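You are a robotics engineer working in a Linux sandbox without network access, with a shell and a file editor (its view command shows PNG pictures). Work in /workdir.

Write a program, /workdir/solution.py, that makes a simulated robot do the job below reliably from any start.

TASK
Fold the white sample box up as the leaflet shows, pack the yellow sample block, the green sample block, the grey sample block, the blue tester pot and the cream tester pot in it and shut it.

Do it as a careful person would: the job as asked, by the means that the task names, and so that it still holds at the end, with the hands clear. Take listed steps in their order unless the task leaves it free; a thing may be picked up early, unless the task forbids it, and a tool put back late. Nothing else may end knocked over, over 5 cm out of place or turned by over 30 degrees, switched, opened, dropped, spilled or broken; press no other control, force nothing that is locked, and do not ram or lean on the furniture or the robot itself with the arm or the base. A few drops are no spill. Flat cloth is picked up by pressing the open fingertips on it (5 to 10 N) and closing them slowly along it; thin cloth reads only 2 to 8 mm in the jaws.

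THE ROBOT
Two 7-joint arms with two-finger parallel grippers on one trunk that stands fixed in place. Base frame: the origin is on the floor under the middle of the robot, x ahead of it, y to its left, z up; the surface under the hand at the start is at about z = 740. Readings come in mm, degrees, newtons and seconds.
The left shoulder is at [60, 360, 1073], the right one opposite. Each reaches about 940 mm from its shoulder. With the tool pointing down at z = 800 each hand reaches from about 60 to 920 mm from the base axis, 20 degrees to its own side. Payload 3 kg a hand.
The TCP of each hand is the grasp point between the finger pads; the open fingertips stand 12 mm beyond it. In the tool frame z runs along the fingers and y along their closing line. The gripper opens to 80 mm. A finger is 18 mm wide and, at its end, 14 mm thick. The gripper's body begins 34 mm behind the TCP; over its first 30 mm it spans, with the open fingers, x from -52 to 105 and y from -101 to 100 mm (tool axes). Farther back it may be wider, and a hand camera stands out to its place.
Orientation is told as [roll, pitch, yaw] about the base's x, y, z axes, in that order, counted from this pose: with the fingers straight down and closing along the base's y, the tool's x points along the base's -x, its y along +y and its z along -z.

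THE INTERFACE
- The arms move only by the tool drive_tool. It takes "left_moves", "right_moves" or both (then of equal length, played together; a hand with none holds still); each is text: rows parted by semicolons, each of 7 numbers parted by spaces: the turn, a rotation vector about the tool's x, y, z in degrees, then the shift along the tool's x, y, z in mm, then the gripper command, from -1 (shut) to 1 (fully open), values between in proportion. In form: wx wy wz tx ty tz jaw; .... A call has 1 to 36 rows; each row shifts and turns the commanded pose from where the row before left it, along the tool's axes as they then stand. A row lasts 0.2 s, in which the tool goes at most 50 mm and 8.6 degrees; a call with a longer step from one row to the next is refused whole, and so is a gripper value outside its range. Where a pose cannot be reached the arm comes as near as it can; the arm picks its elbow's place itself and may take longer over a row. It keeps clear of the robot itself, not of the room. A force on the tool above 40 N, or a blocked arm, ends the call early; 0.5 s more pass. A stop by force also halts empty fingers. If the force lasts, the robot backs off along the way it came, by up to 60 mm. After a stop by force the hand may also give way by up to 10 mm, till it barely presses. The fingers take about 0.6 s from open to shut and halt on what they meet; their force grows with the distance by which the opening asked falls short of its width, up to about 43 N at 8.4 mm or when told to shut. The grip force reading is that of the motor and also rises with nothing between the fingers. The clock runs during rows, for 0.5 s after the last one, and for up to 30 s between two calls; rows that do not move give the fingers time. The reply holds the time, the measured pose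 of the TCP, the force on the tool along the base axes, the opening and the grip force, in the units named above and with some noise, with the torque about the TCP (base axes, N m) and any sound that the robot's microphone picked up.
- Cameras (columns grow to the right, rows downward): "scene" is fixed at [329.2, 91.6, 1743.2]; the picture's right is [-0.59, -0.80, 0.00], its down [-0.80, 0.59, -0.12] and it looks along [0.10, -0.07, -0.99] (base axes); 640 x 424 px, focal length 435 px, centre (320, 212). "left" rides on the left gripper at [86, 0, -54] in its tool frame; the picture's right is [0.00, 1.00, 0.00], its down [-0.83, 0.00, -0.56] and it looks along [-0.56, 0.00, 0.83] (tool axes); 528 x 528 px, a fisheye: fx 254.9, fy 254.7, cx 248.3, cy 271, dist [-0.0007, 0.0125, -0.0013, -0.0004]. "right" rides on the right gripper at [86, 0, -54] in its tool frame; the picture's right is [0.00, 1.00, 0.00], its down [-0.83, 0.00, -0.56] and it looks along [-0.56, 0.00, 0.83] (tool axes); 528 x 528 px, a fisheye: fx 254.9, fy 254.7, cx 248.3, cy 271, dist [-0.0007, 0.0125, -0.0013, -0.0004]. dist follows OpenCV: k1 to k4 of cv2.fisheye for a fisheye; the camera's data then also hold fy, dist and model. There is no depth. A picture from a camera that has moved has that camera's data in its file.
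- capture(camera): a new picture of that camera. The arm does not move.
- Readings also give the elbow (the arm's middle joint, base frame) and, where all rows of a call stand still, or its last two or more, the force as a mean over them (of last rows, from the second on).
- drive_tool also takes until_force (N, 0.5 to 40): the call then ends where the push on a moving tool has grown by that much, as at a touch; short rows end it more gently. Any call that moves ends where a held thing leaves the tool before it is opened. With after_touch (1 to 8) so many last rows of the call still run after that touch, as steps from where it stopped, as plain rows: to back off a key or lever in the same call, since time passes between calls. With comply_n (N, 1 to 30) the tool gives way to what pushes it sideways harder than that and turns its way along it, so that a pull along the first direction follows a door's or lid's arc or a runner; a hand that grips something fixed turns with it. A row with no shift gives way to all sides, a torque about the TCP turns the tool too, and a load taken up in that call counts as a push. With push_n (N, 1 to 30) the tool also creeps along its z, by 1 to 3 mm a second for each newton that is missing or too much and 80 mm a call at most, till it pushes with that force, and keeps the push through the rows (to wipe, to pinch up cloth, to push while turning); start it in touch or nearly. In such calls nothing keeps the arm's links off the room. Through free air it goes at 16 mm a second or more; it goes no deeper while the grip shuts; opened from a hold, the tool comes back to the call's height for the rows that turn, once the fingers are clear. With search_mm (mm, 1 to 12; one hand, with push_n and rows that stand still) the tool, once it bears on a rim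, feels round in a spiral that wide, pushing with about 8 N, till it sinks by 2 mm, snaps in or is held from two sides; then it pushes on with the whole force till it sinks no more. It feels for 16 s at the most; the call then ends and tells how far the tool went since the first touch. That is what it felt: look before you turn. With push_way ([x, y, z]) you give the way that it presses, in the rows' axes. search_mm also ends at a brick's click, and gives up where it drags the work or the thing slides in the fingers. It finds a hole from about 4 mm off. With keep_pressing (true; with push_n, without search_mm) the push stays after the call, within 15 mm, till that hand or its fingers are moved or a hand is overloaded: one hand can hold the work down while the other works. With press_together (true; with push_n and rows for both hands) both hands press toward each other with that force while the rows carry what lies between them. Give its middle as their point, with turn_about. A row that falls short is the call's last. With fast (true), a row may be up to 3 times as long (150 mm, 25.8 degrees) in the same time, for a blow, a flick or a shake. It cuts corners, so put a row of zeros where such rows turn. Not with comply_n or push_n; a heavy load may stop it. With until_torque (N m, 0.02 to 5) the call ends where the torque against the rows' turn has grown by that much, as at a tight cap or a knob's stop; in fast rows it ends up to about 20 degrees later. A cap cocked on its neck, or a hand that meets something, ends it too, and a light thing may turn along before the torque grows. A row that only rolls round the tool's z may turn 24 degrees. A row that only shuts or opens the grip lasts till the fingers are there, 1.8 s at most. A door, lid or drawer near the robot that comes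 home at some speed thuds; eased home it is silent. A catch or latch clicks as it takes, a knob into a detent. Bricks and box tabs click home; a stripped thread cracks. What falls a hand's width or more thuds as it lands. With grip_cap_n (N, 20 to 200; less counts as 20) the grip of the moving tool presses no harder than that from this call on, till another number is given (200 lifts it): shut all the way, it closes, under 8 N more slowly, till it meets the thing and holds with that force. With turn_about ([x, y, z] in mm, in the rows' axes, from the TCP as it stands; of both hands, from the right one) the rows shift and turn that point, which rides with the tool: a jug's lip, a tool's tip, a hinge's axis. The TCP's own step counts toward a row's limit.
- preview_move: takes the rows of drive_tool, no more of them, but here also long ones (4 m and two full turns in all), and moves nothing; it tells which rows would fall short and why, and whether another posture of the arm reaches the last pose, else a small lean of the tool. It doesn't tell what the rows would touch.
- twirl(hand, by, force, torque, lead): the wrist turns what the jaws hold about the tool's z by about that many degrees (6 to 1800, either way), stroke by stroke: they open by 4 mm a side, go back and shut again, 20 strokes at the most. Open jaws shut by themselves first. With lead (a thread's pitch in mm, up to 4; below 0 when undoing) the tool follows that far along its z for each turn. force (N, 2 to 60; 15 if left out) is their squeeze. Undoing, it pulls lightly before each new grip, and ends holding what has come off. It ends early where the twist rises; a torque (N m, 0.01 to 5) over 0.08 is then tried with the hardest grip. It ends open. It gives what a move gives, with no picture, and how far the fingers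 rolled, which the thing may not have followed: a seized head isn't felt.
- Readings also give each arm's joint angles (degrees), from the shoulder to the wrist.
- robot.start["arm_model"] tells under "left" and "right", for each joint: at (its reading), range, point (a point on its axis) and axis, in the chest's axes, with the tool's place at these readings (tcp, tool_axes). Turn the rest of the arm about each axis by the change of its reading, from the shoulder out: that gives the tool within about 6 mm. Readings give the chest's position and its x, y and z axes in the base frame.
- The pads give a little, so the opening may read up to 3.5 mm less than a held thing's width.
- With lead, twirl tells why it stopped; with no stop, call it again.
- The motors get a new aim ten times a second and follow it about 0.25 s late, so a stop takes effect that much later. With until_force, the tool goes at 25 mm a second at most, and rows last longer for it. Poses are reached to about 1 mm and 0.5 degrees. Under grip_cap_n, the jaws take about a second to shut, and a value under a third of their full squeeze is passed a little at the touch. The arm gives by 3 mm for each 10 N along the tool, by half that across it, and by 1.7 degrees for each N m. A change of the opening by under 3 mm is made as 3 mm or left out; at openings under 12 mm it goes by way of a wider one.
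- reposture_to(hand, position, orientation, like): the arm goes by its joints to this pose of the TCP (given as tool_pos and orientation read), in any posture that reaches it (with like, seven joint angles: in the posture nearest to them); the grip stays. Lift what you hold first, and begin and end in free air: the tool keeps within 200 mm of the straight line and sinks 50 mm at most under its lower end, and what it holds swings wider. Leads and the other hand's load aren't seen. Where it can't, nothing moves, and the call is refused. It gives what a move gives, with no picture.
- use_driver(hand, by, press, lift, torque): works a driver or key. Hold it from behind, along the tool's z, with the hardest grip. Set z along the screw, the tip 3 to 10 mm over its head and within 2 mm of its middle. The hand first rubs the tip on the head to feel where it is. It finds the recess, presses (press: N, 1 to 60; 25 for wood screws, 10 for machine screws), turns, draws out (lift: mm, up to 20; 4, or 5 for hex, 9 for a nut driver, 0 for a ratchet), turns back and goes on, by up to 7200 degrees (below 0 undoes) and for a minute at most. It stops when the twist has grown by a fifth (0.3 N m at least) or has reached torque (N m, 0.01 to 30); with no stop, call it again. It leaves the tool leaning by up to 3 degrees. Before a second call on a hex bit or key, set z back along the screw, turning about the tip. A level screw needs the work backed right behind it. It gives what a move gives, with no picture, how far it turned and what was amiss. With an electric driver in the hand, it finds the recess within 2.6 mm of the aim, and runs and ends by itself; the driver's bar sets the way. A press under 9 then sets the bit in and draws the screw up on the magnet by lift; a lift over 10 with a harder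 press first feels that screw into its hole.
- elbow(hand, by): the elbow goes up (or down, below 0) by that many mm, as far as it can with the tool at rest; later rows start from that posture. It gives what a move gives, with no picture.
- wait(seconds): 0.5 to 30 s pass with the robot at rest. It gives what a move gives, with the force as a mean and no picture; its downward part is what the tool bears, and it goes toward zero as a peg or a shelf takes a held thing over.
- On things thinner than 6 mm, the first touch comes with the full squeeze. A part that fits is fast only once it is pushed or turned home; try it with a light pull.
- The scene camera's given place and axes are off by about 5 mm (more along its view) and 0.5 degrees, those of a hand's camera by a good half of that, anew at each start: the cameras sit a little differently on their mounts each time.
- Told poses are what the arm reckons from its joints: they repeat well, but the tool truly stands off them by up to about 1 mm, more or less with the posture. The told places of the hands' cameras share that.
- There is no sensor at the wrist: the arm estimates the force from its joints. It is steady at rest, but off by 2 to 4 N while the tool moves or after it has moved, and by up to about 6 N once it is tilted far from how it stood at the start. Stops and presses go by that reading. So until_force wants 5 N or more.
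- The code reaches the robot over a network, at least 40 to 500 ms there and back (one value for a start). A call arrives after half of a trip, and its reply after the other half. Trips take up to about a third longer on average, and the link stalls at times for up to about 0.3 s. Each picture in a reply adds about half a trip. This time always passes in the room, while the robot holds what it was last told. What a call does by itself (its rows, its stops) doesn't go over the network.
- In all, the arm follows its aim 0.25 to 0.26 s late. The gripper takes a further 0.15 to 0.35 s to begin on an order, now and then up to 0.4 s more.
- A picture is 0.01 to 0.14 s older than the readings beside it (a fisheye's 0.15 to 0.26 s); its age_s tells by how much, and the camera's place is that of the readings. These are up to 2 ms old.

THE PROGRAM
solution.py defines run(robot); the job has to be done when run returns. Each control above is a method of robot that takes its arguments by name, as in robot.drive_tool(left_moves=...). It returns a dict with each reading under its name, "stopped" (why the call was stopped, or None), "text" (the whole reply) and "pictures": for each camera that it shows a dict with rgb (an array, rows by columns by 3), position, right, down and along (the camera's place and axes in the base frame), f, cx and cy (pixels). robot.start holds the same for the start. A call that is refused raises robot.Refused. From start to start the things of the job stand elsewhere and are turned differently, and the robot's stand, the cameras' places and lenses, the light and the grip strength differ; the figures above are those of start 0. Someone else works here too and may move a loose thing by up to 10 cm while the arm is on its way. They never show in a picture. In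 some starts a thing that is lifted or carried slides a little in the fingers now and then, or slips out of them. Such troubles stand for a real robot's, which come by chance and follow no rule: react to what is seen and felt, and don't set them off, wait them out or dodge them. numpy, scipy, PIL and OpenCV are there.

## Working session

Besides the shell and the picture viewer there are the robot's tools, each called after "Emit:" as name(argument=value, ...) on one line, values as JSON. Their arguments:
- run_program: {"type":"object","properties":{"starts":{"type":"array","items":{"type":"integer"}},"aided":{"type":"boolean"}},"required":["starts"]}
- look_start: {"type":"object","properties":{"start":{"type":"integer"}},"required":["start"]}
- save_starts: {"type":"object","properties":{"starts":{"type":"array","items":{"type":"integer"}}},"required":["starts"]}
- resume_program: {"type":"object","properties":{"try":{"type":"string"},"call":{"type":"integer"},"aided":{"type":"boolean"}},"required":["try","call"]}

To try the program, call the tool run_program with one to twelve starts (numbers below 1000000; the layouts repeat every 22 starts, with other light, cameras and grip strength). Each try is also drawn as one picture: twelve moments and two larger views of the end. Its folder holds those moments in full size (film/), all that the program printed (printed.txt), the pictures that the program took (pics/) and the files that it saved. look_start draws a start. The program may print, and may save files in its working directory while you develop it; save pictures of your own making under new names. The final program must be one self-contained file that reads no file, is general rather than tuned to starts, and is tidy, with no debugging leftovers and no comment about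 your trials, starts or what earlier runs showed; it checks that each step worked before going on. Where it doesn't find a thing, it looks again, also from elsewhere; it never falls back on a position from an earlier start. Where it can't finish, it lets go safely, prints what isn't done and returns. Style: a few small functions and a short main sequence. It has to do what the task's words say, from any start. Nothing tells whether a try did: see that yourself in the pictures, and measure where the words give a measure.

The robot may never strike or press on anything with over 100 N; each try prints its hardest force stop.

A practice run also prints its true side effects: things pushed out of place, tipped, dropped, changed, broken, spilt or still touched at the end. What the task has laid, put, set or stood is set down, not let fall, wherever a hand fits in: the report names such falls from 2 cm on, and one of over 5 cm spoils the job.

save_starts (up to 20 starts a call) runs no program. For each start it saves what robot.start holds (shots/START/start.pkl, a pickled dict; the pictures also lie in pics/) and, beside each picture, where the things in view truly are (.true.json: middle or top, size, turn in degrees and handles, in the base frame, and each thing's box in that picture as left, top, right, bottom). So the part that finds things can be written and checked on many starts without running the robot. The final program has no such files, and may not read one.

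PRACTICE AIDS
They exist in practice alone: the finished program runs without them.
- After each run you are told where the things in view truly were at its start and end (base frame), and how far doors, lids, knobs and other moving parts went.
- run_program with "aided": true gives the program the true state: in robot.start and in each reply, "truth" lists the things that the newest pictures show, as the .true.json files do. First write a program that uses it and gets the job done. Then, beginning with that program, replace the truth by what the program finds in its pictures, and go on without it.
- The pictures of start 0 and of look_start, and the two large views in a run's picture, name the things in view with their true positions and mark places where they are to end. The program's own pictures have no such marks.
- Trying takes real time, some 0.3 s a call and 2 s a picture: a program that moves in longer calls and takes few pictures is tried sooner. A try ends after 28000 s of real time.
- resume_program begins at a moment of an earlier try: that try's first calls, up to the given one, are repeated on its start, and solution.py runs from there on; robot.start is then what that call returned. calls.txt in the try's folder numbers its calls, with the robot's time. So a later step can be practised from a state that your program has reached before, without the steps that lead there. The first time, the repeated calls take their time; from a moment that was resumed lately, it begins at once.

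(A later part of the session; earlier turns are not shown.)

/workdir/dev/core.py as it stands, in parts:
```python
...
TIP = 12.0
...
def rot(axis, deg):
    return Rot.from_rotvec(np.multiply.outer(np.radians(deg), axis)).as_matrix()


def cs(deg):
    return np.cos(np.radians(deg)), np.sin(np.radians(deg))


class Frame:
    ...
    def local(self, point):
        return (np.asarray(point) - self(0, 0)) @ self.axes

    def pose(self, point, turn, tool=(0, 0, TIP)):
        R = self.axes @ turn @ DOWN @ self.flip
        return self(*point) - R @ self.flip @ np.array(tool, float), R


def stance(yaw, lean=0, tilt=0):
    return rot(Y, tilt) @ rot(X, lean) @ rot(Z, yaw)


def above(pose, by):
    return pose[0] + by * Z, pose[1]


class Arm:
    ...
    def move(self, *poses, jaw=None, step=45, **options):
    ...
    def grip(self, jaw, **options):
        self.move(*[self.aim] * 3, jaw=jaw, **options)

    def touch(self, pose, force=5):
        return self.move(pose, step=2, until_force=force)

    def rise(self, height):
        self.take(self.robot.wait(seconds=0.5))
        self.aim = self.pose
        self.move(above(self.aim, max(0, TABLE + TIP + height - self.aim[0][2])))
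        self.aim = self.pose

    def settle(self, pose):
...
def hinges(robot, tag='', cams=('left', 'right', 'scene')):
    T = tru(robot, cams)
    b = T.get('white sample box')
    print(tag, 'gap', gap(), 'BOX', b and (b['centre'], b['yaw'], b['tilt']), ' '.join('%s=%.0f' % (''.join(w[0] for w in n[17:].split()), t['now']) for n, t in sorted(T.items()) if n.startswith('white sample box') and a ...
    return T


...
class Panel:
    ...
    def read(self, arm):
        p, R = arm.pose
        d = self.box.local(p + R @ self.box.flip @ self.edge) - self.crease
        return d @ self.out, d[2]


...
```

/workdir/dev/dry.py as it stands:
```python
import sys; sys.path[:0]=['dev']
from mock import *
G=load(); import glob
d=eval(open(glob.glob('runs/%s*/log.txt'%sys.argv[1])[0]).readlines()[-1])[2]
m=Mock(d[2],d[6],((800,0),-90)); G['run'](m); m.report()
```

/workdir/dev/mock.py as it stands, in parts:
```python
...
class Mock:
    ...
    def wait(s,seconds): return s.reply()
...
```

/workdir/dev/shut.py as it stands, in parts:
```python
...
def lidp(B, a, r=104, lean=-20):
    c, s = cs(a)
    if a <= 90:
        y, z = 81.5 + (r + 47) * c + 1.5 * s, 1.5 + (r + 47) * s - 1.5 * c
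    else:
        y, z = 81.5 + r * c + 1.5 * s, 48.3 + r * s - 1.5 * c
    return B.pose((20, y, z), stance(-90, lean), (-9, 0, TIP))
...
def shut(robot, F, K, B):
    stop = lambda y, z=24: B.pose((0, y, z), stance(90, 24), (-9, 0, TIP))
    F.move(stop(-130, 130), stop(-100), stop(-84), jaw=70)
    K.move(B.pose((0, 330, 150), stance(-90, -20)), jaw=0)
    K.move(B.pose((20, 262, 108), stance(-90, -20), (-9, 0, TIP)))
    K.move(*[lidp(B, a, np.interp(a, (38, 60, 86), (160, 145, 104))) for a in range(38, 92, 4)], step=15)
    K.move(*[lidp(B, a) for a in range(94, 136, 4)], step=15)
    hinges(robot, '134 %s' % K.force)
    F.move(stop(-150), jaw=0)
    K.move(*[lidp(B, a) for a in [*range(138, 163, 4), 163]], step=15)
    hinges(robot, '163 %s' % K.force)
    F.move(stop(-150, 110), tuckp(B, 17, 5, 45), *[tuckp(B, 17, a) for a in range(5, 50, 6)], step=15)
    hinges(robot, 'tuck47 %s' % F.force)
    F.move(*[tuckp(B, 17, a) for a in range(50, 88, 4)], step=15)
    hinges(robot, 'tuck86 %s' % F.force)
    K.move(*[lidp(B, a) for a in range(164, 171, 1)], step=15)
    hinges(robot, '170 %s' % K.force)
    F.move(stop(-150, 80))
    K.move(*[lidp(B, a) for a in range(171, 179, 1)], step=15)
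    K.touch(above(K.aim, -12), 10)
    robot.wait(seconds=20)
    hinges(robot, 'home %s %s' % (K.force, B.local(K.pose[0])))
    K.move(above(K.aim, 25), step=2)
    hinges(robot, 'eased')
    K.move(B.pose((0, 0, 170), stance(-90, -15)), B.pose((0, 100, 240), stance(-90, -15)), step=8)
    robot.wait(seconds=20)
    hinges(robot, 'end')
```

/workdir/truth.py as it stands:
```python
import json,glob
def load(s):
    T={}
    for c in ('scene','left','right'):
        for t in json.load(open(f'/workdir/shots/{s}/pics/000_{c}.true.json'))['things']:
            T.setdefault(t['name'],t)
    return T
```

View /workdir/v/a.png

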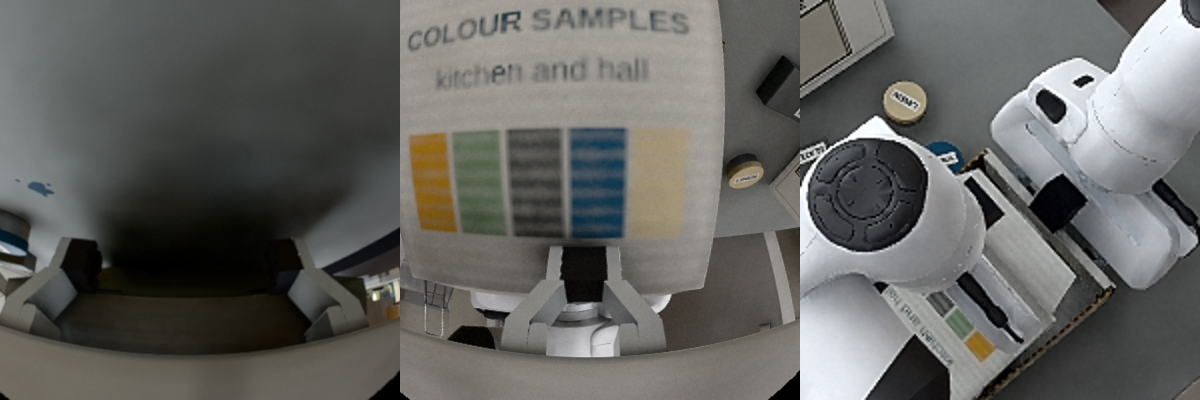

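```bash
cd /workdir
python3 - <<'E'
s=open('/workdir/dev/shut.py').read()
a=s.index("    F.move(stop(-130, 130)"); b=s.index("    K.move(B.pose((0, 330")
s=s[:a]+"""    spot = B.pose((0, -77, 51), stance(90, 28), (3, 0, TIP))
    F.move(above(spot, 70), above(spot, 9), jaw=70); F.touch(above(spot, -6), 6); F.move(*[F.aim] * 5, push_n=10, keep_pressing=True)
"""+s[b:]
s=s.replace("range(38, 92, 4)], step=15)\n","range(38, 92, 4)], step=15)\n    hinges(robot, 'up %s' % K.force)\n")
s=s.replace("range(94, 136, 4)","range(94, 132, 4)").replace("range(138, 163, 4)","range(134, 163, 4)").replace("    F.move(stop(-150), jaw=0)","    F.rise(56); F.move(stop(-150, 62)); F.grip(0)")
s=s.replace("(38, 60, 86), (160, 145, 104)","(38, 50, 90), (160, 146, 140)").replace("[lidp(B, a) for a in range(94, 132, 4)]","[lidp(B, a, np.interp(a, (94, 114), (140, 104))) for a in range(94, 132, 4)]")
open('/workdir/dev/shut.py','w').write(s)
E
cat > dev/t29.py <<'E'
def carry(robot, arm, x, y, yaw, B, sx, sy, syaw, size):
    W = Frame(x, y, yaw)
    arm.settle(W.pose((0, 0, 130), stance(0)))
    arm.move(W.pose((0, 0, 30), stance(0)), jaw=size + 20)
    arm.move(W.pose((0, 0, 8), stance(0)), step=10)
    arm.grip(0, grip_cap_n=20)
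    arm.move(W.pose((0, 0, 90), stance(0)), step=25)
    arm.move(B.pose((sx, sy, 90), stance(syaw)), B.pose((sx, sy, 32), stance(syaw)), step=25)
    f = robot.wait(seconds=2)[arm.name + '_wrist_force']
    arm.move(B.pose((sx, sy, 11), stance(syaw)), step=6); w = arm.width; f1 = arm.force
    arm.grip(size + 6)
    arm.move(B.pose((sx, sy, 32), stance(syaw)), step=10)
    print('w', w, arm.width, f1, 'weight', np.array(f) - robot.wait(seconds=2)[arm.name + '_wrist_force'])
    arm.move(B.pose((sx, sy, 130), stance(syaw)))
def run(robot, B=Frame(426, -130, 0)):
    F, K = Arm(robot, 'right'), Arm(robot, 'left')
    carry(robot, F, 612, -97, 76, B, 0, 52, 90, 55)
    carry(robot, F, 544, -192, 0, B, 0, 5, 90, 42)
    carry(robot, F, 615, -207, 90, B, 0, -42, 90, 42)
    F.move(B.pose((0, -260, 130), stance(90)))
    carry(robot, K, 634, 125, -52, B, -47, -2, 0, 55)
    carry(robot, K, 612, 334, 0, B, 47, -2, 0, 55)
    K.move(B.pose((0, 0, 220), stance(0)), B.pose((0, 330, 220), stance(-45)))
    K.settle(B.pose((0, 330, 200), stance(-90)))
    F.settle(B.pose((0, -100, 150), stance(90)))
    hinges(robot, 'packed')
    shut(robot, F, K, B)
E
cat dev/core.py dev/ik.py dev/shut.py dev/t29.py > solution.py; python3 dev/dry.py 044 | sed 's/ey[lr] -[0-9]* ;//g' | grep -v '| *$'
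```

```text
   run:310 carry | arm -6 l7/l7; hand -37 block/l6;  leaf 12 rbody;
   run:311 carry | arm 4 l7/l6; hand -21 block/l7;
   run:312 carry | leaf 12 rbody;
   run:314 carry |  leaf 1 lbody;
```

```bash
cd /workdir; python3 -c "
from truth import load
T=load(4); print([(k,v['centre'],v['yaw']) for k,v in (T.items() if isinstance(T,dict) else [(t['name'],t) for t in T]) if 'leaflet' in k])"; sed -i 's/544, -192, 0, B/544, -192, 170, B/' dev/t29.py; cat dev/core.py dev/ik.py dev/shut.py dev/t29.py > solution.py
```

```text
[]
```

Emit:
resume_program(try="044_start4", call=288, aided=true)

```text
start 4: the program ran to its end; ended at 892 s after 116 calls; force stops 0; side effects: none; picture: runs/045_start4/film.png
truly, at the start (base frame, mm): white sample box middle [427.0, 6.0, 742.0], turned -2.0 degrees; yellow sample block middle [610.0, 242.0, 749.0], turned 153.0 degrees; white sample box inside top [427.0, 8.0, 743.0], turned -2.0 degrees; green sample block middle [634.0, 125.0, 749.0], turned -52.0 degrees; grey sample block middle [612.0, -97.0, 749.0], turned 76.0 degrees; blue tester pot middle [544.0, -192.0, 749.0], turned -110.0 degrees; cream tester pot middle [615.0, -207.0, 749.0], turned 18.0 degrees; white sample box right lid wing middle [531.0, 210.0, 741.0], turned to 0.0 degrees (shut 90.0, open 0.0); white sample box lid middle [435.0, 211.0, 741.0], turned to 0.1 degrees (shut 90.0, open 0.0); white sample box right back ear middle [536.0, 106.0, 742.0], turned to -0.0 degrees (shut 90.0, open 0.0); white sample box lid flap middle [440.0, 306.0, 741.0], turned to -0.0 degrees (shut 90.0, open 0.0); white sample box back wall middle [431.0, 111.0, 742.0], turned to -0.1 degrees (shut 90.0, open 0.0); white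 sample box left lid wing middle [341.0, 218.0, 741.0], turned to 0.0 degrees (shut 90.0, open 0.0); white sample box left back ear middle [326.0, 115.0, 742.0], turned to -0.0 degrees (shut 90.0, open 0.0); white sample box right side middle [532.0, 1.0, 742.0], turned to -0.0 degrees (shut 90.0, open 0.0); white sample box right front ear middle [527.0, -106.0, 742.0], turned to 0.0 degrees (shut 90.0, open 0.0)
truly, at the end (base frame, mm): white sample box middle [383.0, -220.0, 741.0], turned 26.0 degrees; yellow sample block middle [470.0, -132.0, 749.0], turned 180.0 degrees; white sample box inside top [383.0, -218.0, 743.0], turned 26.0 degrees; green sample block middle [357.0, -134.0, 769.0], turned -17.0 degrees; grey sample block middle [365.0, -179.0, 752.0], turned 86.0 degrees; blue tester pot middle [380.0, -221.0, 752.0], turned -157.0 degrees; cream tester pot middle [402.0, -256.0, 752.0], turned 45.0 degrees; white sample box wall top middle [417.0, -290.0, 789.0], turned to 77.9 degrees (shut 90.0, open 0.0); white sample box inner wall middle [416.0, -287.0, 767.0], turned to 101.0 degrees (shut 90.0, open 0.0); white sample box front wall middle [419.0, -293.0, 765.0], turned to 89.5 degrees (shut 90.0, open 0.0); white sample box right side middle [457.0, -184.0, 765.0], turned to 89.0 degrees (shut 90.0, open 0.0); white sample box left side middle [309.0, -255.0, 765.0], turned to 88.6 degrees (shut 90.0, open 0.0); white sample box right back ear middle [401.0, -128.0, 765.0], turned to 96.2 degrees (shut 90.0, open 0.0); white sample box left back ear middle [298.0, -171.0, 766.0], turned to 85.6 degrees (shut 90.0, open 0.0); white sample box right lid wing middle [369.0, -9.0, 799.0], turned to 87.2 degrees (shut 90.0, open 0.0); white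 sample box back wall middle [338.0, -126.0, 750.0], turned to 20.0 degrees (shut 90.0, open 0.0)
truly, parts that move: white sample box right lid wing turns from 90 (shut) to 0 (open) degrees: 0 at the start, 0 to 153 on the way, 87.2 at the end; white sample box lid turns from 90 (shut) to 0 (open) degrees: 0.1 at the start, -2.2 to 0.1 on the way, -2.2 at the end; white sample box right back ear turns from 90 (shut) to 0 (open) degrees: -0 at the start, -0 to 134.2 on the way, 96.2 at the end; white sample box lid flap turns from 90 (shut) to 0 (open) degrees: -0 at the start, -0 to 92.6 on the way, 48.1 at the end; white sample box back wall turns from 90 (shut) to 0 (open) degrees: -0.1 at the start, -0.1 to 40.4 on the way, 20 at the end; white sample box left lid wing turns from 90 (shut) to 0 (open) degrees: 0 at the start, 0 to 152.5 on the way, 91.2 at the end; white sample box left back ear turns from 90 (shut) to 0 (open) degrees: -0 at the start, -0 to 85.7 on the way, 85.6 at the end; white sample box right side turns from 90 (shut) to 0 (open) degrees: -0 at the start, -0 to 91.7 on the way, 89 at the end
w 54.3 61.5 [-1.2 -0.5  2.9] weight [ 0.7 -2.4  1.5]
w 40.5 48.6 [ 1.6 -1.1  0.4] weight [-0.7 -3.2  1.7]
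w 40.5 47.7 [ 0.4 -0.7  2.2] weight [ 2.  -1.1  2.9]
w 55.2 61.2 [ 3.8  0.2 17.4] weight [-4.1 -2.  10.3]
w 54.3 61.5 [ 3.3 -2.1 -0.5] weight [-0.9 -0.8  1. ]
packed gap 333 BOX ([384.0, -220.0, 741.0], 25.0, 0) bw=20 fw=90 iw=101 lbe=86 ls=89 l=-2 rbe=99 rlw=87 rs=92 wt=78
up [ 2.7 -0.3 -1.2] gap 223 BOX ([383.0, -220.0, 741.0], 25.0, 0) bw=20 fw=90 iw=101 lbe=86 ls=89 rbe=97 rlw=87 rs=90 wt=78
134 [ 0.7 -0.9 -1. ] gap 139 BOX ([383.0, -220.0, 741.0], 25.0, 0) bw=20 fw=90 iw=101 lbe=86 ls=89 rbe=97 rlw=87 rs=90 wt=78
163 [ 0.5 -2.4  0.6] gap 168 BOX ([383.0, -220.0, 741.0], 25.0, 0) bw=20 fw=90 iw=101 lbe=86 ls=89 rbe=97 rlw=87 rs=90 wt=78
tuck47 [-0.3 -1.2  1.3] gap 110 BOX ([383.0, -220.0, 741.0], 25.0, 0) bw=20 fw=90 iw=101 lbe=86 ls=89 rbe=97 rlw=87 rs=90 wt=78
tuck86 [ 0.3 -1.6  1.2] gap 93 BOX ([383.0, -220.0, 741.0], 25.0, 0) bw=20 fw=90 iw=101 lbe=86 ls=89 rbe=97 rlw=87 rs=90 wt=78
170 [ 1.8 -1.4 -1.2] gap 89 BOX ([383.0, -220.0, 741.0], 25.0, 0) bw=20 fw=90 iw=101 lbe=86 ls=89 rbe=97 rlw=87 rs=90 wt=78
home [ 3.1 -1.9  3.5] [21.  -9.  61.9] gap 162 BOX ([383.0, -220.0, 741.0], 26.0, 0) bw=20 fw=90 iw=101 lbe=86 ls=89 rbe=96 rlw=87 rs=89 wt=78
eased gap 160 BOX ([383.0, -220.0, 741.0], 26.0, 0) bw=20 fw=90 iw=101 lbe=86 ls=89 rbe=96 rlw=87 rs=89 wt=78
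end gap 300 BOX ([383.0, -220.0, 741.0], 26.0, 0) bw=20 fw=90 iw=101 lbe=86 ls=89 rbe=96 rlw=87 rs=89 wt=78
```

```bash
cd /workdir; grep reposture runs/045_start4/calls.txt | tail -7 | cut -c1-40 | tr '\n' ';'
python3 - <<'E'
s=open('/workdir/dev/t29.py').read()
a=s.index("    carry(robot, F, 612, -97"); b=s.index("    carry(robot, K, 634")
s=s[:a]+s[b:]
s=s.replace("    arm.move(B.pose((sx, sy, 90)","    arm.move(B.pose((200, -10, 90), stance(syaw)), B.pose((sx, sy, 90)")
s=s.replace("    arm.move(B.pose((sx, sy, 130), stance(syaw)))","    arm.move(B.pose((sx, sy, 130), stance(syaw)), B.pose((200, 0, 150), stance(syaw)), B.pose((200, 200, 150), stance(syaw)))")
s=s.replace("K.move(B.pose((0, 0, 220), stance(0)), B.pose((0, 330, 220), stance(-45)))","K.move(B.pose((150, 330, 220), stance(-45)))")
open('/workdir/dev/t29.py','w').write(s)
E
cat dev/core.py dev/ik.py dev/shut.py dev/t29.py > solution.py
```

```text
289 660.6 s reposture_to;301 685.2 s reposture_to;313 708.5 s reposture_to;326 734.3 s reposture_to;338 760.5 s reposture_to;351 788.9 s reposture_to;352 790.6 s reposture_to;
```

Emit:
resume_program(try="045_start4", call=325, aided=true)

```text
start 4: the program crashed; ended at 813 s after 40 calls; force stops 1, the hardest at 55 N; side effects: sample box roll is still touched; sample box lid is still touched; picture: runs/046_start4/film.png
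truly, at the start (base frame, mm): white sample box middle [427.0, 6.0, 742.0], turned -2.0 degrees; yellow sample block middle [610.0, 242.0, 749.0], turned 153.0 degrees; white sample box inside top [427.0, 8.0, 743.0], turned -2.0 degrees; green sample block middle [634.0, 125.0, 749.0], turned -52.0 degrees; grey sample block middle [612.0, -97.0, 749.0], turned 76.0 degrees; blue tester pot middle [544.0, -192.0, 749.0], turned -110.0 degrees; cream tester pot middle [615.0, -207.0, 749.0], turned 18.0 degrees; white sample box right lid wing middle [531.0, 210.0, 741.0], turned to 0.0 degrees (shut 90.0, open 0.0); white sample box lid middle [435.0, 211.0, 741.0], turned to 0.1 degrees (shut 90.0, open 0.0); white sample box right back ear middle [536.0, 106.0, 742.0], turned to -0.0 degrees (shut 90.0, open 0.0); white sample box lid flap middle [440.0, 306.0, 741.0], turned to -0.0 degrees (shut 90.0, open 0.0); white sample box back wall middle [431.0, 111.0, 742.0], turned to -0.1 degrees (shut 90.0, open 0.0); white sample box left lid wing middle [341.0, 218.0, 741.0], turned to 0.0 degrees (shut 90.0, open 0.0); white sample box left back ear middle [326.0, 115.0, 742.0], turned to -0.0 degrees (shut 90.0, open 0.0); white sample box right side middle [532.0, 1.0, 742.0], turned to -0.0 degrees (shut 90.0, open 0.0); white sample box right front ear middle [527.0, -106.0, 742.0], turned to 0.0 degrees (shut 90.0, open 0.0)
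truly, at the end (base frame, mm): white sample box middle [427.0, -131.0, 741.0], turned 0.0 degrees; green sample block middle [380.0, -134.0, 752.0], turned 0.0 degrees; white sample box wall top middle [427.0, -209.0, 789.0], turned to 80.0 degrees (shut 90.0, open 0.0); white sample box inner wall middle [427.0, -205.0, 767.0], turned to 99.0 degrees (shut 90.0, open 0.0); white sample box front wall middle [427.0, -212.0, 765.0], turned to 89.5 degrees (shut 90.0, open 0.0); white sample box lid flap middle [427.0, -110.0, 927.0], turned to 48.3 degrees (shut 90.0, open 0.0); white sample box lid middle [427.0, -59.0, 852.0], turned to 53.1 degrees (shut 90.0, open 0.0); white sample box right lid wing middle [503.0, -77.0, 848.0], turned to 91.5 degrees (shut 90.0, open 0.0); white sample box left lid wing middle [350.0, -77.0, 848.0], turned to 91.1 degrees (shut 90.0, open 0.0); white sample box left side middle [345.0, -131.0, 765.0], turned to 88.8 degrees (shut 90.0, open 0.0); white sample box right side middle [509.0, -130.0, 765.0], turned to 88.8 degrees (shut 90.0, open 0.0); white sample box right back ear middle [482.0, -51.0, 766.0], turned to 87.1 degrees (shut 90.0, open 0.0); white sample box back wall middle [426.0, -38.0, 762.0], turned to 62.0 degrees (shut 90.0, open 0.0); white sample box left back ear middle [371.0, -51.0, 766.0], turned to 87.1 degrees (shut 90.0, open 0.0); leaflet middle [784.0, -43.0, 873.0], turned -91.0 degrees
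truly, parts that move: white sample box right lid wing turns from 90 (shut) to 0 (open) degrees: 0 at the start, 0 to 91.5 on the way, 91.5 at the end; white sample box lid turns from 90 (shut) to 0 (open) degrees: 0.1 at the start, -0.4 to 53.9 on the way, 53.1 at the end; white sample box right back ear turns from 90 (shut) to 0 (open) degrees: -0 at the start, -0 to 87.2 on the way, 87.1 at the end; white sample box lid flap turns from 90 (shut) to 0 (open) degrees: -0 at the start, -0 to 48.3 on the way, 48.3 at the end; white sample box back wall turns from 90 (shut) to 0 (open) degrees: -0.1 at the start, -0.1 to 62 on the way, 62 at the end; white sample box left lid wing turns from 90 (shut) to 0 (open) degrees: 0 at the start, 0 to 91.2 on the way, 91.1 at the end; white sample box left back ear turns from 90 (shut) to 0 (open) degrees: -0 at the start, -0 to 87.1 on the way, 87.1 at the end; white sample box right side turns from 90 (shut) to 0 (open) degrees: -0 at the start, -0 to 89.8 on the way, 88.8 at the end
w 54.3 61.5 [ 1.9 -2.4  1. ] weight [ 0.  -0.2  1.4]
w 54.3 61.5 [ 2.3 -1.8 -0.7] weight [ 1.1 -2.6  2.1]
packed gap 334 BOX ([426.0, -130.0, 741.0], 0.0, 0) fw=90 iw=101 llw=91 ls=89 lf=48 rlw=92 rs=90 wt=78
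  >> heard: click, click
up [-0.2 -1.5  1.8] gap 223 BOX ([427.0, -131.0, 741.0], 0.0, 0) fw=91 iw=99 lbe=86 llw=91 ls=89 l=46 lf=48 rbe=86 rlw=92 rs=89 wt=80
  >> stopped in row 7 (left hand): the force on the tool passed its limit at 55 N (the readings are from after the stop); the commanded pose is now the mea
HELD 184 [([-34.0, 79.8, 86.8, 124.6, -83.4, 60.6, 0.2], [365.0, 465.9, 1123.8]), ([-84.2, 78.8, 68.3, 150.7, -88.4, 45.0, -31.8], [168.0, -667.1, 1104.1])] [447.8 -72.2 916.1]
Traceback (most recent call last):
  File "solution.py", line 316, in run
    shut(robot, F, K, B)
    ~~~~^^^^^^^^^^^^^^^^
  File "solution.py", line 273, in shut
    K.move(*[lidp(B, a, np.interp(a, (94, 114), (140, 104))) for a in range(94, 132, 4)], step=15)
    ~~~~~~^^^^^^^^^^^^^^^^^^^^^^^^^^^^^^^^^^^^^^^^^^^^^^^^^^^^^^^^^^^^^^^^^^^^^^^^^^^^^^^^^^^^^^^^
  File "solution.py", line 94, in move
    raise Trouble(f'the {self.name} arm was held up')
<run_path>.Trouble: the left arm was held up
```

```bash
cd /workdir; tail -16 runs/046_start4/calls.txt | cut -c1-100 | tr '\n' ';'; python3 - <<'E'
import numpy as np
L=[eval(l) for l in open('/workdir/runs/046_start4/log.txt')]
for n,t,d in L[-8:]:
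    k=0 if n=='left' else 4
    print(n,round(t,1),np.round(np.array(d[k])-[426,-130,740],1),d[k+1],d[k+3])
from PIL import Image
import glob
P=sorted(glob.glob('/workdir/runs/046_start4/pics/*.png'))[-3:]+sorted(glob.glob('/workdir/runs/046_start4/film/*.png'))[-3:]; print(P)
o=Image.new('RGB',(1200,400))
o.paste(Image.open(P[0]).crop((60,100,460,500)),(0,0)); o.paste(Image.open(P[1]).crop((60,100,460,500)),(400,0)); o.paste(Image.open(P[2]).crop((300,80,500,280)).resize((400,400)),(800,0)); o.save('/workdir/v/a.png')
E
```

```text
350 792.4 s drive_tool;351 794.2 s reposture_to;352 796.6 s reposture_to;353 796.8 s capture;354 797.2 s capture;355 797.5 s capture;356 799.6 s drive_tool;357 801.6 s drive_tool;358 803.3 s drive_tool;359 804.8 s drive_tool;360 805.9 s drive_tool;361 809.6 s drive_tool;362 809.9 s capture;363 810.2 s capture;364 810.5 s capture;365 812.6 s drive_tool;right 796.6 [  -0.4 -100.4  162.2] [0.1, 0.0, 89.9] [0.9, -2.6, 0.2]
right 799.6 [ -0.1 -80.   71.9] [-0.1, -27.9, 90.2] [0.0, -0.5, 3.5]
right 801.6 [ -0.3 -79.9  64.7] [0.0, -27.8, 90.2] [-0.7, -1.1, 2.6]
right 803.3 [  0.  -79.4  64.5] [0.0, -27.9, 90.2] [-0.8, -2.1, 9.8]
left 804.8 [2.000e-01 3.343e+02 1.612e+02] [0.2, -19.8, -90.1] [1.3, -0.3, -1.0]
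left 805.9 [ 20.3 274.1 116.3] [-0.2, -19.9, -89.7] [1.3, 1.2, -0.1]
left 809.6 [ 21.4  94.8 198.4] [-0.1, -20.0, -89.7] [-0.2, -1.5, 1.8]
left 812.6 [ 21.8  57.8 176.1] [-0.1, -21.0, -89.7] [2.9, -1.4, 0.7]
['/workdir/runs/046_start4/pics/418_left.png', '/workdir/runs/046_start4/pics/419_right.png', '/workdir/runs/046_start4/pics/420_scene.png', '/workdir/runs/046_start4/film/09_811s.png', '/workdir/runs/046_start4/film/10_811s.png', '/workdir/runs/046_start4/film/11_813s.png']
```

View /workdir/v/a.png

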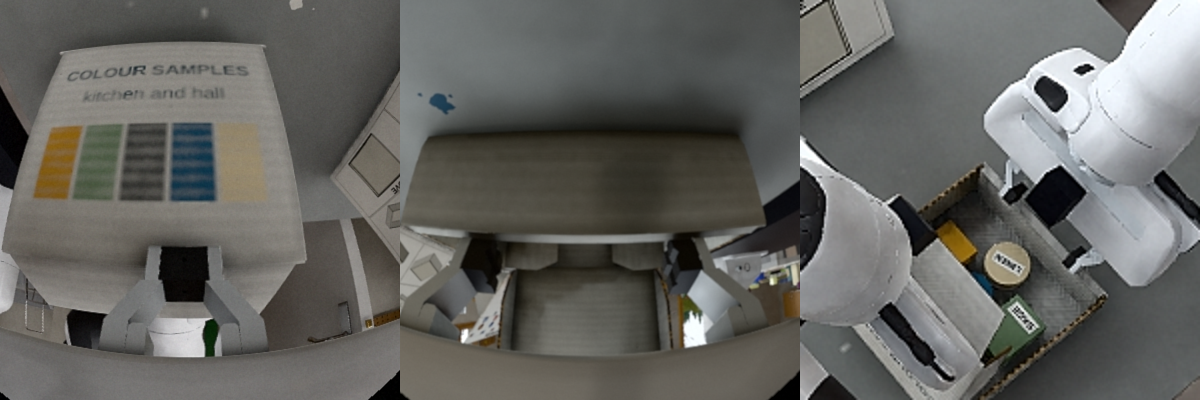

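```bash
cd /workdir
cat > dev/shut.py <<'E'
def tipped(B, a, point):
    return B.pose(np.array([0, 81.5, 1.5]) + rot(X, -a) @ (np.array(point) - [0, 81.5, 1.5]), stance(90, -a))
def lidp(B, a):
    c, s = cs(a)
    if a <= 70:
        r = 195 + a / 12
        return B.pose((30, 81.5 + r * c + 1.5 * s, 1.5 + r * s - 1.5 * c), stance(-90, -20), (-9, 0, TIP - 22))
    if a <= 90:
        y, z = 81.5 + 179 * c + 1.5 * s, 1.5 + 179 * s - 1.5 * c
    else:
        y, z = 81.5 + 132 * c + 1.5 * s, 48.3 + 132 * s - 1.5 * c
    return B.pose((30, y, z), stance(-90, -20), (-9, 0, TIP))
def tuckp(B, phi, a, r=31):
    c, s = cs(phi); c2, s2 = cs(a)
    return B.pose((-30, 81.5 - 153 * c - r * c2 - s2, 48.3 + 153 * s - r * s2 + c2), stance(90, 28), (-9, 0, TIP))
def shut(robot, F, K, B):
    stop = lambda y, z=24: B.pose((0, y, z), stance(90, 28), (-9, 0, TIP))
    spot = B.pose((0, -77, 51), stance(90, 28), (3, 0, TIP))
    F.move(above(spot, 70), above(spot, 9), jaw=70); F.touch(above(spot, -6), 6); print('touched'); F.move(*[F.aim] * 5, push_n=10, keep_pressing=True); print('pressed')
    K.move(B.pose((30, 330, 150), stance(-90, -20)), jaw=0)
    K.move(lidp(B, 26))
    K.move(*[lidp(B, a) for a in range(30, 92, 4)], step=15)
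    hinges(robot, 'up %s' % K.force)
    K.move(*[lidp(B, a) for a in range(94, 132, 4)], step=15)
    hinges(robot, '130 %s' % K.force)
    F.rise(56); F.move(stop(-150, 66)); F.grip(0)
    K.move(*[lidp(B, a) for a in [*range(134, 163, 4), 163]], step=15)
    hinges(robot, '163 %s' % K.force)
    F.move(stop(-150, 110), tuckp(B, 17, 15, 45), *[tuckp(B, 17, a) for a in range(15, 88, 4)], step=15)
    hinges(robot, 'tuck86 %s' % F.force)
    K.move(*[lidp(B, a) for a in range(164, 171, 1)], step=15)
    hinges(robot, '170 %s' % K.force)
    F.move(stop(-150, 80))
    K.move(*[lidp(B, a) for a in range(171, 179, 1)], step=15)
    K.touch(above(K.aim, -12), 10)
    robot.wait(seconds=20)
    hinges(robot, 'home %s %s' % (K.force, B.local(K.pose[0])))
    K.move(above(K.aim, 25), step=2)
    hinges(robot, 'eased')
    K.move(B.pose((0, 0, 170), stance(-90, -15)), B.pose((0, 100, 240), stance(-90, -15)), step=8)
    robot.wait(seconds=20)
    hinges(robot, 'end')
E
cat > dev/t30.py <<'E'
def run(robot, B=Frame(426, -130, 0)):
    F, K = Arm(robot, 'right'), Arm(robot, 'left')
    shut(robot, F, K, B)
E
cat dev/core.py dev/ik.py dev/shut.py dev/t30.py > solution.py;  python3 dev/dry.py 046 | sed 's/ey[lr] -[0-9]* ;//g' | grep -v '| *$'
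```

```text
(no output)
```

Emit:
resume_program(try="046_start4", call=355, aided=true)

```text
start 4: the program ran to its end; ended at 898 s after 45 calls; force stops 0; side effects: none; picture: runs/047_start4/film.png
truly, at the start (base frame, mm): white sample box middle [427.0, 6.0, 742.0], turned -2.0 degrees; yellow sample block middle [610.0, 242.0, 749.0], turned 153.0 degrees; white sample box inside top [427.0, 8.0, 743.0], turned -2.0 degrees; green sample block middle [634.0, 125.0, 749.0], turned -52.0 degrees; grey sample block middle [612.0, -97.0, 749.0], turned 76.0 degrees; blue tester pot middle [544.0, -192.0, 749.0], turned -110.0 degrees; cream tester pot middle [615.0, -207.0, 749.0], turned 18.0 degrees; white sample box right lid wing middle [531.0, 210.0, 741.0], turned to 0.0 degrees (shut 90.0, open 0.0); white sample box lid middle [435.0, 211.0, 741.0], turned to 0.1 degrees (shut 90.0, open 0.0); white sample box right back ear middle [536.0, 106.0, 742.0], turned to -0.0 degrees (shut 90.0, open 0.0); white sample box lid flap middle [440.0, 306.0, 741.0], turned to -0.0 degrees (shut 90.0, open 0.0); white sample box back wall middle [431.0, 111.0, 742.0], turned to -0.1 degrees (shut 90.0, open 0.0); white sample box left lid wing middle [341.0, 218.0, 741.0], turned to 0.0 degrees (shut 90.0, open 0.0); white sample box left back ear middle [326.0, 115.0, 742.0], turned to -0.0 degrees (shut 90.0, open 0.0); white sample box right side middle [532.0, 1.0, 742.0], turned to -0.0 degrees (shut 90.0, open 0.0); white sample box right front ear middle [527.0, -106.0, 742.0], turned to 0.0 degrees (shut 90.0, open 0.0)
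truly, at the end (base frame, mm): white sample box middle [429.0, -111.0, 741.0], turned -2.0 degrees; yellow sample block middle [476.0, -117.0, 752.0], turned 178.0 degrees; green sample block middle [382.0, -115.0, 752.0], turned -2.0 degrees; blue tester pot middle [429.0, -110.0, 752.0], turned 168.0 degrees; cream tester pot middle [428.0, -157.0, 752.0], turned 16.0 degrees; white sample box lid flap middle [431.0, -56.0, 942.0], turned to -4.1 degrees (shut 90.0, open 0.0); white sample box wall top middle [426.0, -190.0, 789.0], turned to 84.1 degrees (shut 90.0, open 0.0); white sample box front wall middle [426.0, -193.0, 765.0], turned to 89.4 degrees (shut 90.0, open 0.0); white sample box inner wall middle [426.0, -186.0, 766.0], turned to 94.9 degrees (shut 90.0, open 0.0); white sample box lid middle [432.0, -27.0, 852.0], turned to 55.5 degrees (shut 90.0, open 0.0); white sample box left lid wing middle [355.0, -42.0, 849.0], turned to 91.1 degrees (shut 90.0, open 0.0); white sample box right lid wing middle [508.0, -47.0, 849.0], turned to 91.4 degrees (shut 90.0, open 0.0); white sample box right side middle [511.0, -114.0, 765.0], turned to 89.1 degrees (shut 90.0, open 0.0); white sample box left side middle [347.0, -108.0, 765.0], turned to 89.1 degrees (shut 90.0, open 0.0); white sample box left back ear middle [377.0, -30.0, 765.0], turned to 86.5 degrees (shut 90.0, open 0.0); white sample box back wall middle [433.0, -16.0, 760.0], turned to 53.3 degrees (shut 90.0, open 0.0)
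truly, parts that move: white sample box right lid wing turns from 90 (shut) to 0 (open) degrees: 0 at the start, 0 to 91.5 on the way, 91.4 at the end; white sample box lid turns from 90 (shut) to 0 (open) degrees: 0.1 at the start, -0.4 to 90.2 on the way, 55.5 at the end; white sample box right back ear turns from 90 (shut) to 0 (open) degrees: -0 at the start, -0 to 90 on the way, 86.6 at the end; white sample box lid flap turns from 90 (shut) to 0 (open) degrees: -0 at the start, -13 to 57.1 on the way, -4.1 at the end; white sample box back wall turns from 90 (shut) to 0 (open) degrees: -0.1 at the start, -0.1 to 90.5 on the way, 53.3 at the end; white sample box left lid wing turns from 90 (shut) to 0 (open) degrees: 0 at the start, 0 to 91.2 on the way, 91.1 at the end; white sample box left back ear turns from 90 (shut) to 0 (open) degrees: -0 at the start, -0 to 90.1 on the way, 86.5 at the end; white sample box right side turns from 90 (shut) to 0 (open) degrees: -0 at the start, -0 to 89.8 on the way, 89.1 at the end
touched
pressed
  >> heard: click, click
up [ 3.3 -1.1  0.5] gap 219 BOX ([426.0, -130.0, 741.0], 0.0, 0) bw=86 fw=90 iw=99 lbe=89 llw=91 ls=89 l=5 lf=48 rbe=89 rlw=92 rs=89 wt=80
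130 [2.1 2.5 1.6] gap 131 BOX ([426.0, -130.0, 741.0], 0.0, 0) bw=90 fw=90 iw=99 lbe=90 llw=91 ls=89 l=39 lf=48 rbe=90 rlw=92 rs=89 wt=80
163 [ 1.4 -1.1 -0.5] gap 150 BOX ([427.0, -132.0, 741.0], -1.0, 0) bw=90 fw=90 iw=99 lbe=90 llw=91 ls=89 l=72 lf=48 rbe=90 rlw=92 rs=89 wt=80
tuck86 [-2.1 -2.9  3.8] gap 80 BOX ([429.0, -111.0, 741.0], -2.0, 0) fw=90 lbe=89 llw=91 ls=89 l=82 lf=57 rbe=89 rlw=91 rs=89 wt=80
170 [ 1.8 -2.3  0.7] gap 72 BOX ([429.0, -111.0, 741.0], -2.0, 0) fw=90 llw=91 ls=89 l=85 lf=49 rlw=91 rs=89 wt=80
home [1.  0.4 5.4] [ 30.9 -36.6  66.3] gap 142 BOX ([429.0, -111.0, 741.0], -2.0, 0) fw=89 llw=91 ls=89 l=90 lf=-13 rlw=91 rs=89 wt=84
eased gap 142 BOX ([429.0, -111.0, 741.0], -2.0, 0) fw=89 lbe=89 llw=91 ls=89 l=82 lf=-6 rbe=89 rlw=91 wt=84
end gap 308 BOX ([429.0, -111.0, 741.0], -2.0, 0) bw=53 fw=89 iw=95 lbe=86 llw=91 ls=89 l=56 lf=-4 rbe=87 rlw=91 rs=89 wt=84
```

```bash
cd /workdir
grep -n capture runs/047_start4/calls.txt | awk '{printf "%s ", $2" "$1}' | cut -c1-200
python3 - <<'E'
s=open('/workdir/dev/shut.py').read()
a=s.index("    K.move(*[lidp(B, a) for a in [*range(134")
s=s[:a]+"    tuck(robot, F, K, B)\n"+'''def tuck(robot, F, K, B):
    K.move(*[lidp(B, a) for a in [*range(134, 160, 4), 160]], step=15)
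    F.move(B.pose((-30, -150, 125), stance(90, 28)), above(tuckp(B, 20, 28, 20), 20), tuckp(B, 20, 32, 20), step=15)
    K.move(above(K.aim, 15), step=4)
    back = lambda y, z: B.pose((0, y, z), stance(-90, -15), (-9, 0, TIP))
    K.move(back(20, 130), back(105, 100), back(105, 36), jaw=70)
    hinges(robot, 'F holds')
    K.move(back(83.5, 36), step=5)
    hinges(robot, 'backed')
    F.move(*[tuckp(B, 19.5, a, 20) for a in range(36, 89, 4)], step=15)
    hinges(robot, 'tuck %s' % F.force)
    F.move(*[tuckp(B, p, 88, 20) for p in np.linspace(19.5, 12, 10)], step=15)
    hinges(robot, 'in %s' % F.force)
    top = lambda y, z: B.pose((0, y, z), stance(90, 10))
    F.move((F.aim[0] - 12 * B.axes[:, 1], F.aim[1]), step=3)
    F.move(top(-110, 110), top(-45, 110))
    hinges(robot, 'let go')
    F.move(top(-45, 60), step=8)
    F.touch(top(-45, 42), 10)
    robot.wait(seconds=20)
    hinges(robot, 'home %s %s' % (F.force, B.local(F.pose[0])))
    F.move(above(F.aim, 25), step=2); F.move(top(-200, 150))
    hinges(robot, 'eased')
    K.move(back(100, 36), step=2); K.move(back(200, 150))
    robot.wait(seconds=30)
    hinges(robot, 'end')
'''
open('/workdir/dev/shut.py','w').write(s)
E
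sed -i 's/    shut(robot/    tuck(robot/' dev/t30.py; cat dev/core.py dev/ik.py dev/shut.py dev/t30.py > solution.py; sed -n '362,376p' runs/047_start4/calls.txt | cut -c1-40 | tr '\n' ';'
```

```text
64.9 20:20 65.2 21:21 125.8 40:40 126.1 41:41 257.2 76:76 257.6 77:77 257.9 78:78 282.9 90:90 283.3 91:91 283.6 92:92 288.6 95:95 289.0 96:96 289.3 97:97 292.0 99:99 292.4 100:100 292.7 101:101 297.1 
362 811.2 s capture;363 811.5 s capture;364 811.9 s capture;365 814.8 s drive_tool;366 815.0 s capture;367 815.3 s capture;368 815.7 s capture;369 817.0 s wait;370 817.9 s drive_tool;371 819.1 s drive_tool;372 823.2 s drive_tool;373 825.7 s drive_tool;374 826.0 s capture;375 826.3 s capture;376 826.6 s capture;
```

Emit:
resume_program(try="047_start4", call=372, aided=true)

```text
start 4: the program ran to its end; ended at 917 s after 41 calls; force stops 0; side effects: none; picture: runs/048_start4/film.png
truly, at the start (base frame, mm): white sample box middle [427.0, 6.0, 742.0], turned -2.0 degrees; yellow sample block middle [610.0, 242.0, 749.0], turned 153.0 degrees; white sample box inside top [427.0, 8.0, 743.0], turned -2.0 degrees; green sample block middle [634.0, 125.0, 749.0], turned -52.0 degrees; grey sample block middle [612.0, -97.0, 749.0], turned 76.0 degrees; blue tester pot middle [544.0, -192.0, 749.0], turned -110.0 degrees; cream tester pot middle [615.0, -207.0, 749.0], turned 18.0 degrees; white sample box right lid wing middle [531.0, 210.0, 741.0], turned to 0.0 degrees (shut 90.0, open 0.0); white sample box lid middle [435.0, 211.0, 741.0], turned to 0.1 degrees (shut 90.0, open 0.0); white sample box right back ear middle [536.0, 106.0, 742.0], turned to -0.0 degrees (shut 90.0, open 0.0); white sample box lid flap middle [440.0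, 306.0, 741.0], turned to -0.0 degrees (shut 90.0, open 0.0); white sample box back wall middle [431.0, 111.0, 742.0], turned to -0.1 degrees (shut 90.0, open 0.0); white sample box left lid wing middle [341.0, 218.0, 741.0], turned to 0.0 degrees (shut 90.0, open 0.0); white sample box left back ear middle [326.0, 115.0, 742.0], turned to -0.0 degrees (shut 90.0, open 0.0); white sample box right side middle [532.0, 1.0, 742.0], turned to -0.0 degrees (shut 90.0, open 0.0); white sample box right front ear middle [527.0, -106.0, 742.0], turned to 0.0 degrees (shut 90.0, open 0.0)
truly, at the end (base frame, mm): white sample box middle [428.0, -161.0, 741.0], turned 0.0 degrees; yellow sample block middle [475.0, -161.0, 752.0], turned 180.0 degrees; white sample box inside top [428.0, -159.0, 743.0], turned 0.0 degrees; green sample block middle [381.0, -161.0, 752.0], turned -1.0 degrees; grey sample block middle [429.0, -108.0, 752.0], turned 89.0 degrees; blue tester pot middle [428.0, -155.0, 752.0], turned 169.0 degrees; cream tester pot middle [428.0, -202.0, 752.0], turned 18.0 degrees; white sample box wall top middle [428.0, -240.0, 789.0], turned to 82.0 degrees (shut 90.0, open 0.0); white sample box lid middle [429.0, -63.0, 854.0], turned to 47.2 degrees (shut 90.0, open 0.0); white sample box front wall middle [428.0, -243.0, 765.0], turned to 89.4 degrees (shut 90.0, open 0.0); white sample box inner wall middle [428.0, -236.0, 766.0], turned to 97.0 degrees (shut 90.0, open 0.0); white sample box lid flap middle [429.0, -92.0, 940.0], turned to 47.0 degrees (shut 90.0, open 0.0); white sample box left lid wing middle [352.0, -81.0, 854.0], turned to 90.8 degrees (shut 90.0, open 0.0); white sample box right lid wing middle [505.0, -82.0, 854.0], turned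 to 91.1 degrees (shut 90.0, open 0.0); white sample box back wall middle [429.0, -65.0, 760.0], turned to 52.2 degrees (shut 90.0, open 0.0); white sample box left back ear middle [373.0, -81.0, 765.0], turned to 86.4 degrees (shut 90.0, open 0.0)
truly, parts that move: white sample box right lid wing turns from 90 (shut) to 0 (open) degrees: 0 at the start, 0 to 91.5 on the way, 91.1 at the end; white sample box lid turns from 90 (shut) to 0 (open) degrees: 0.1 at the start, -0.4 to 79.7 on the way, 47.2 at the end; white sample box right back ear turns from 90 (shut) to 0 (open) degrees: -0 at the start, -0 to 90 on the way, 86.2 at the end; white sample box lid flap turns from 90 (shut) to 0 (open) degrees: -0 at the start, -0 to 81.1 on the way, 47 at the end; white sample box back wall turns from 90 (shut) to 0 (open) degrees: -0.1 at the start, -0.1 to 89 on the way, 52.2 at the end; white sample box left lid wing turns from 90 (shut) to 0 (open) degrees: 0 at the start, 0 to 91.2 on the way, 90.8 at the end; white sample box left back ear turns from 90 (shut) to 0 (open) degrees: -0 at the start, -0 to 89.5 on the way, 86.4 at the end; white sample box right side turns from 90 (shut) to 0 (open) degrees: -0 at the start, -0 to 89.8 on the way, 88.8 at the end
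F holds gap 219 BOX ([427.0, -131.0, 741.0], -1.0, 0) bw=89 fw=90 iw=99 lbe=90 llw=91 ls=89 l=72 lf=49 rbe=90 rlw=92 rs=89 wt=80
backed gap 197 BOX ([427.0, -131.0, 741.0], -1.0, 0) bw=89 fw=90 iw=99 lbe=90 llw=91 ls=89 l=72 lf=50 rbe=90 rlw=92 rs=89 wt=80
tuck [  0.3 -11.3   4.1] gap 185 BOX ([427.0, -131.0, 741.0], -1.0, 0) bw=86 fw=90 iw=99 lbe=89 llw=91 ls=89 l=80 lf=81 rbe=89 rlw=91 rs=89 wt=80
in [ -1.7 -13.   23. ] gap 190 BOX ([427.0, -130.0, 741.0], -1.0, 0) bw=86 fw=91 llw=91 ls=89 l=80 lf=81 rs=89 wt=82
let go gap 122 BOX ([428.0, -161.0, 741.0], 0.0, 0) bw=60 fw=89 iw=97 lbe=87 llw=91 ls=89 l=48 lf=47 rbe=87 rlw=91 rs=89 wt=82
home [-0.3 -0.4  2.9] [  0.  -46.2  54. ] gap 107 BOX ([428.0, -161.0, 741.0], 0.0, 0) bw=59 fw=89 iw=97 lbe=87 ls=89 l=49 rbe=87 rs=89 wt=82
eased gap 281 BOX ([428.0, -161.0, 741.0], 0.0, 0) bw=58 lbe=87 llw=91 ls=89 l=50 rbe=87 rlw=91 rs=89 wt=82
end gap 379 BOX ([428.0, -161.0, 741.0], 0.0, 0) bw=52 fw=89 iw=97 lbe=86 llw=91 l=47 lf=47 rlw=91 wt=82
```

```bash
cd /workdir
python3 - <<'E'
s=open('/workdir/dev/shut.py').read()
a=s.index("def tuck(robot")
s=s[:a]+'''def edgep(B, phi, a, r, dy=0):
    c, s = cs(phi); c2, s2 = cs(a)
    return B.pose((-30, 81.5 - 153 * c - r * c2 + dy, 48.3 + 153 * s - r * s2), stance(90, 28), (-9, 0, TIP - 14))
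def tuck(robot, F, K, B):
    K.move(*[lidp(B, a) for a in [*range(134, 156, 4), 156]], step=15)
    F.move(edgep(B, 24, 24, 70), edgep(B, 24, 24, 45), step=15)
    F.move(edgep(B, 24, 24, 38), step=3)
    hinges(robot, 'met %s' % F.force)
    F.move(*[edgep(B, 24, a, 37.5) for a in range(27, 49, 3)], step=15)
    hinges(robot, '48 %s' % F.force)
    F.move(*[edgep(B, 24, a, 37) for a in range(51, 70, 3)], step=15)
    hinges(robot, '69 %s' % F.force)
    K.move(*[lidp(B, a) for a in np.arange(156.5, 162.1, .5)], step=15)
    hinges(robot, '162 %s' % K.force)
    K.move(*[lidp(B, a) for a in range(163, 171, 1)], step=15)
    hinges(robot, '170 %s' % K.force)
    F.move((F.aim[0] - 12 * B.axes[:, 1], F.aim[1]), step=3)
    F.move(B.pose((0, -200, 110), stance(90, 28)))
    K.move(*[lidp(B, a) for a in range(171, 179, 1)], step=15)
    K.touch(above(K.aim, -12), 10)
    robot.wait(seconds=20)
    hinges(robot, 'home %s %s' % (K.force, B.local(K.pose[0])))
    K.move(above(K.aim, 25), step=2)
    hinges(robot, 'eased')
    K.move(B.pose((0, 0, 170), stance(-90, -15)), B.pose((0, 100, 240), stance(-90, -15)), step=8)
    robot.wait(seconds=30)
    hinges(robot, 'end')
'''
open('/workdir/dev/shut.py','w').write(s)
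E
cat dev/core.py dev/ik.py dev/shut.py dev/t30.py > solution.py
```

```text
(no output)
```

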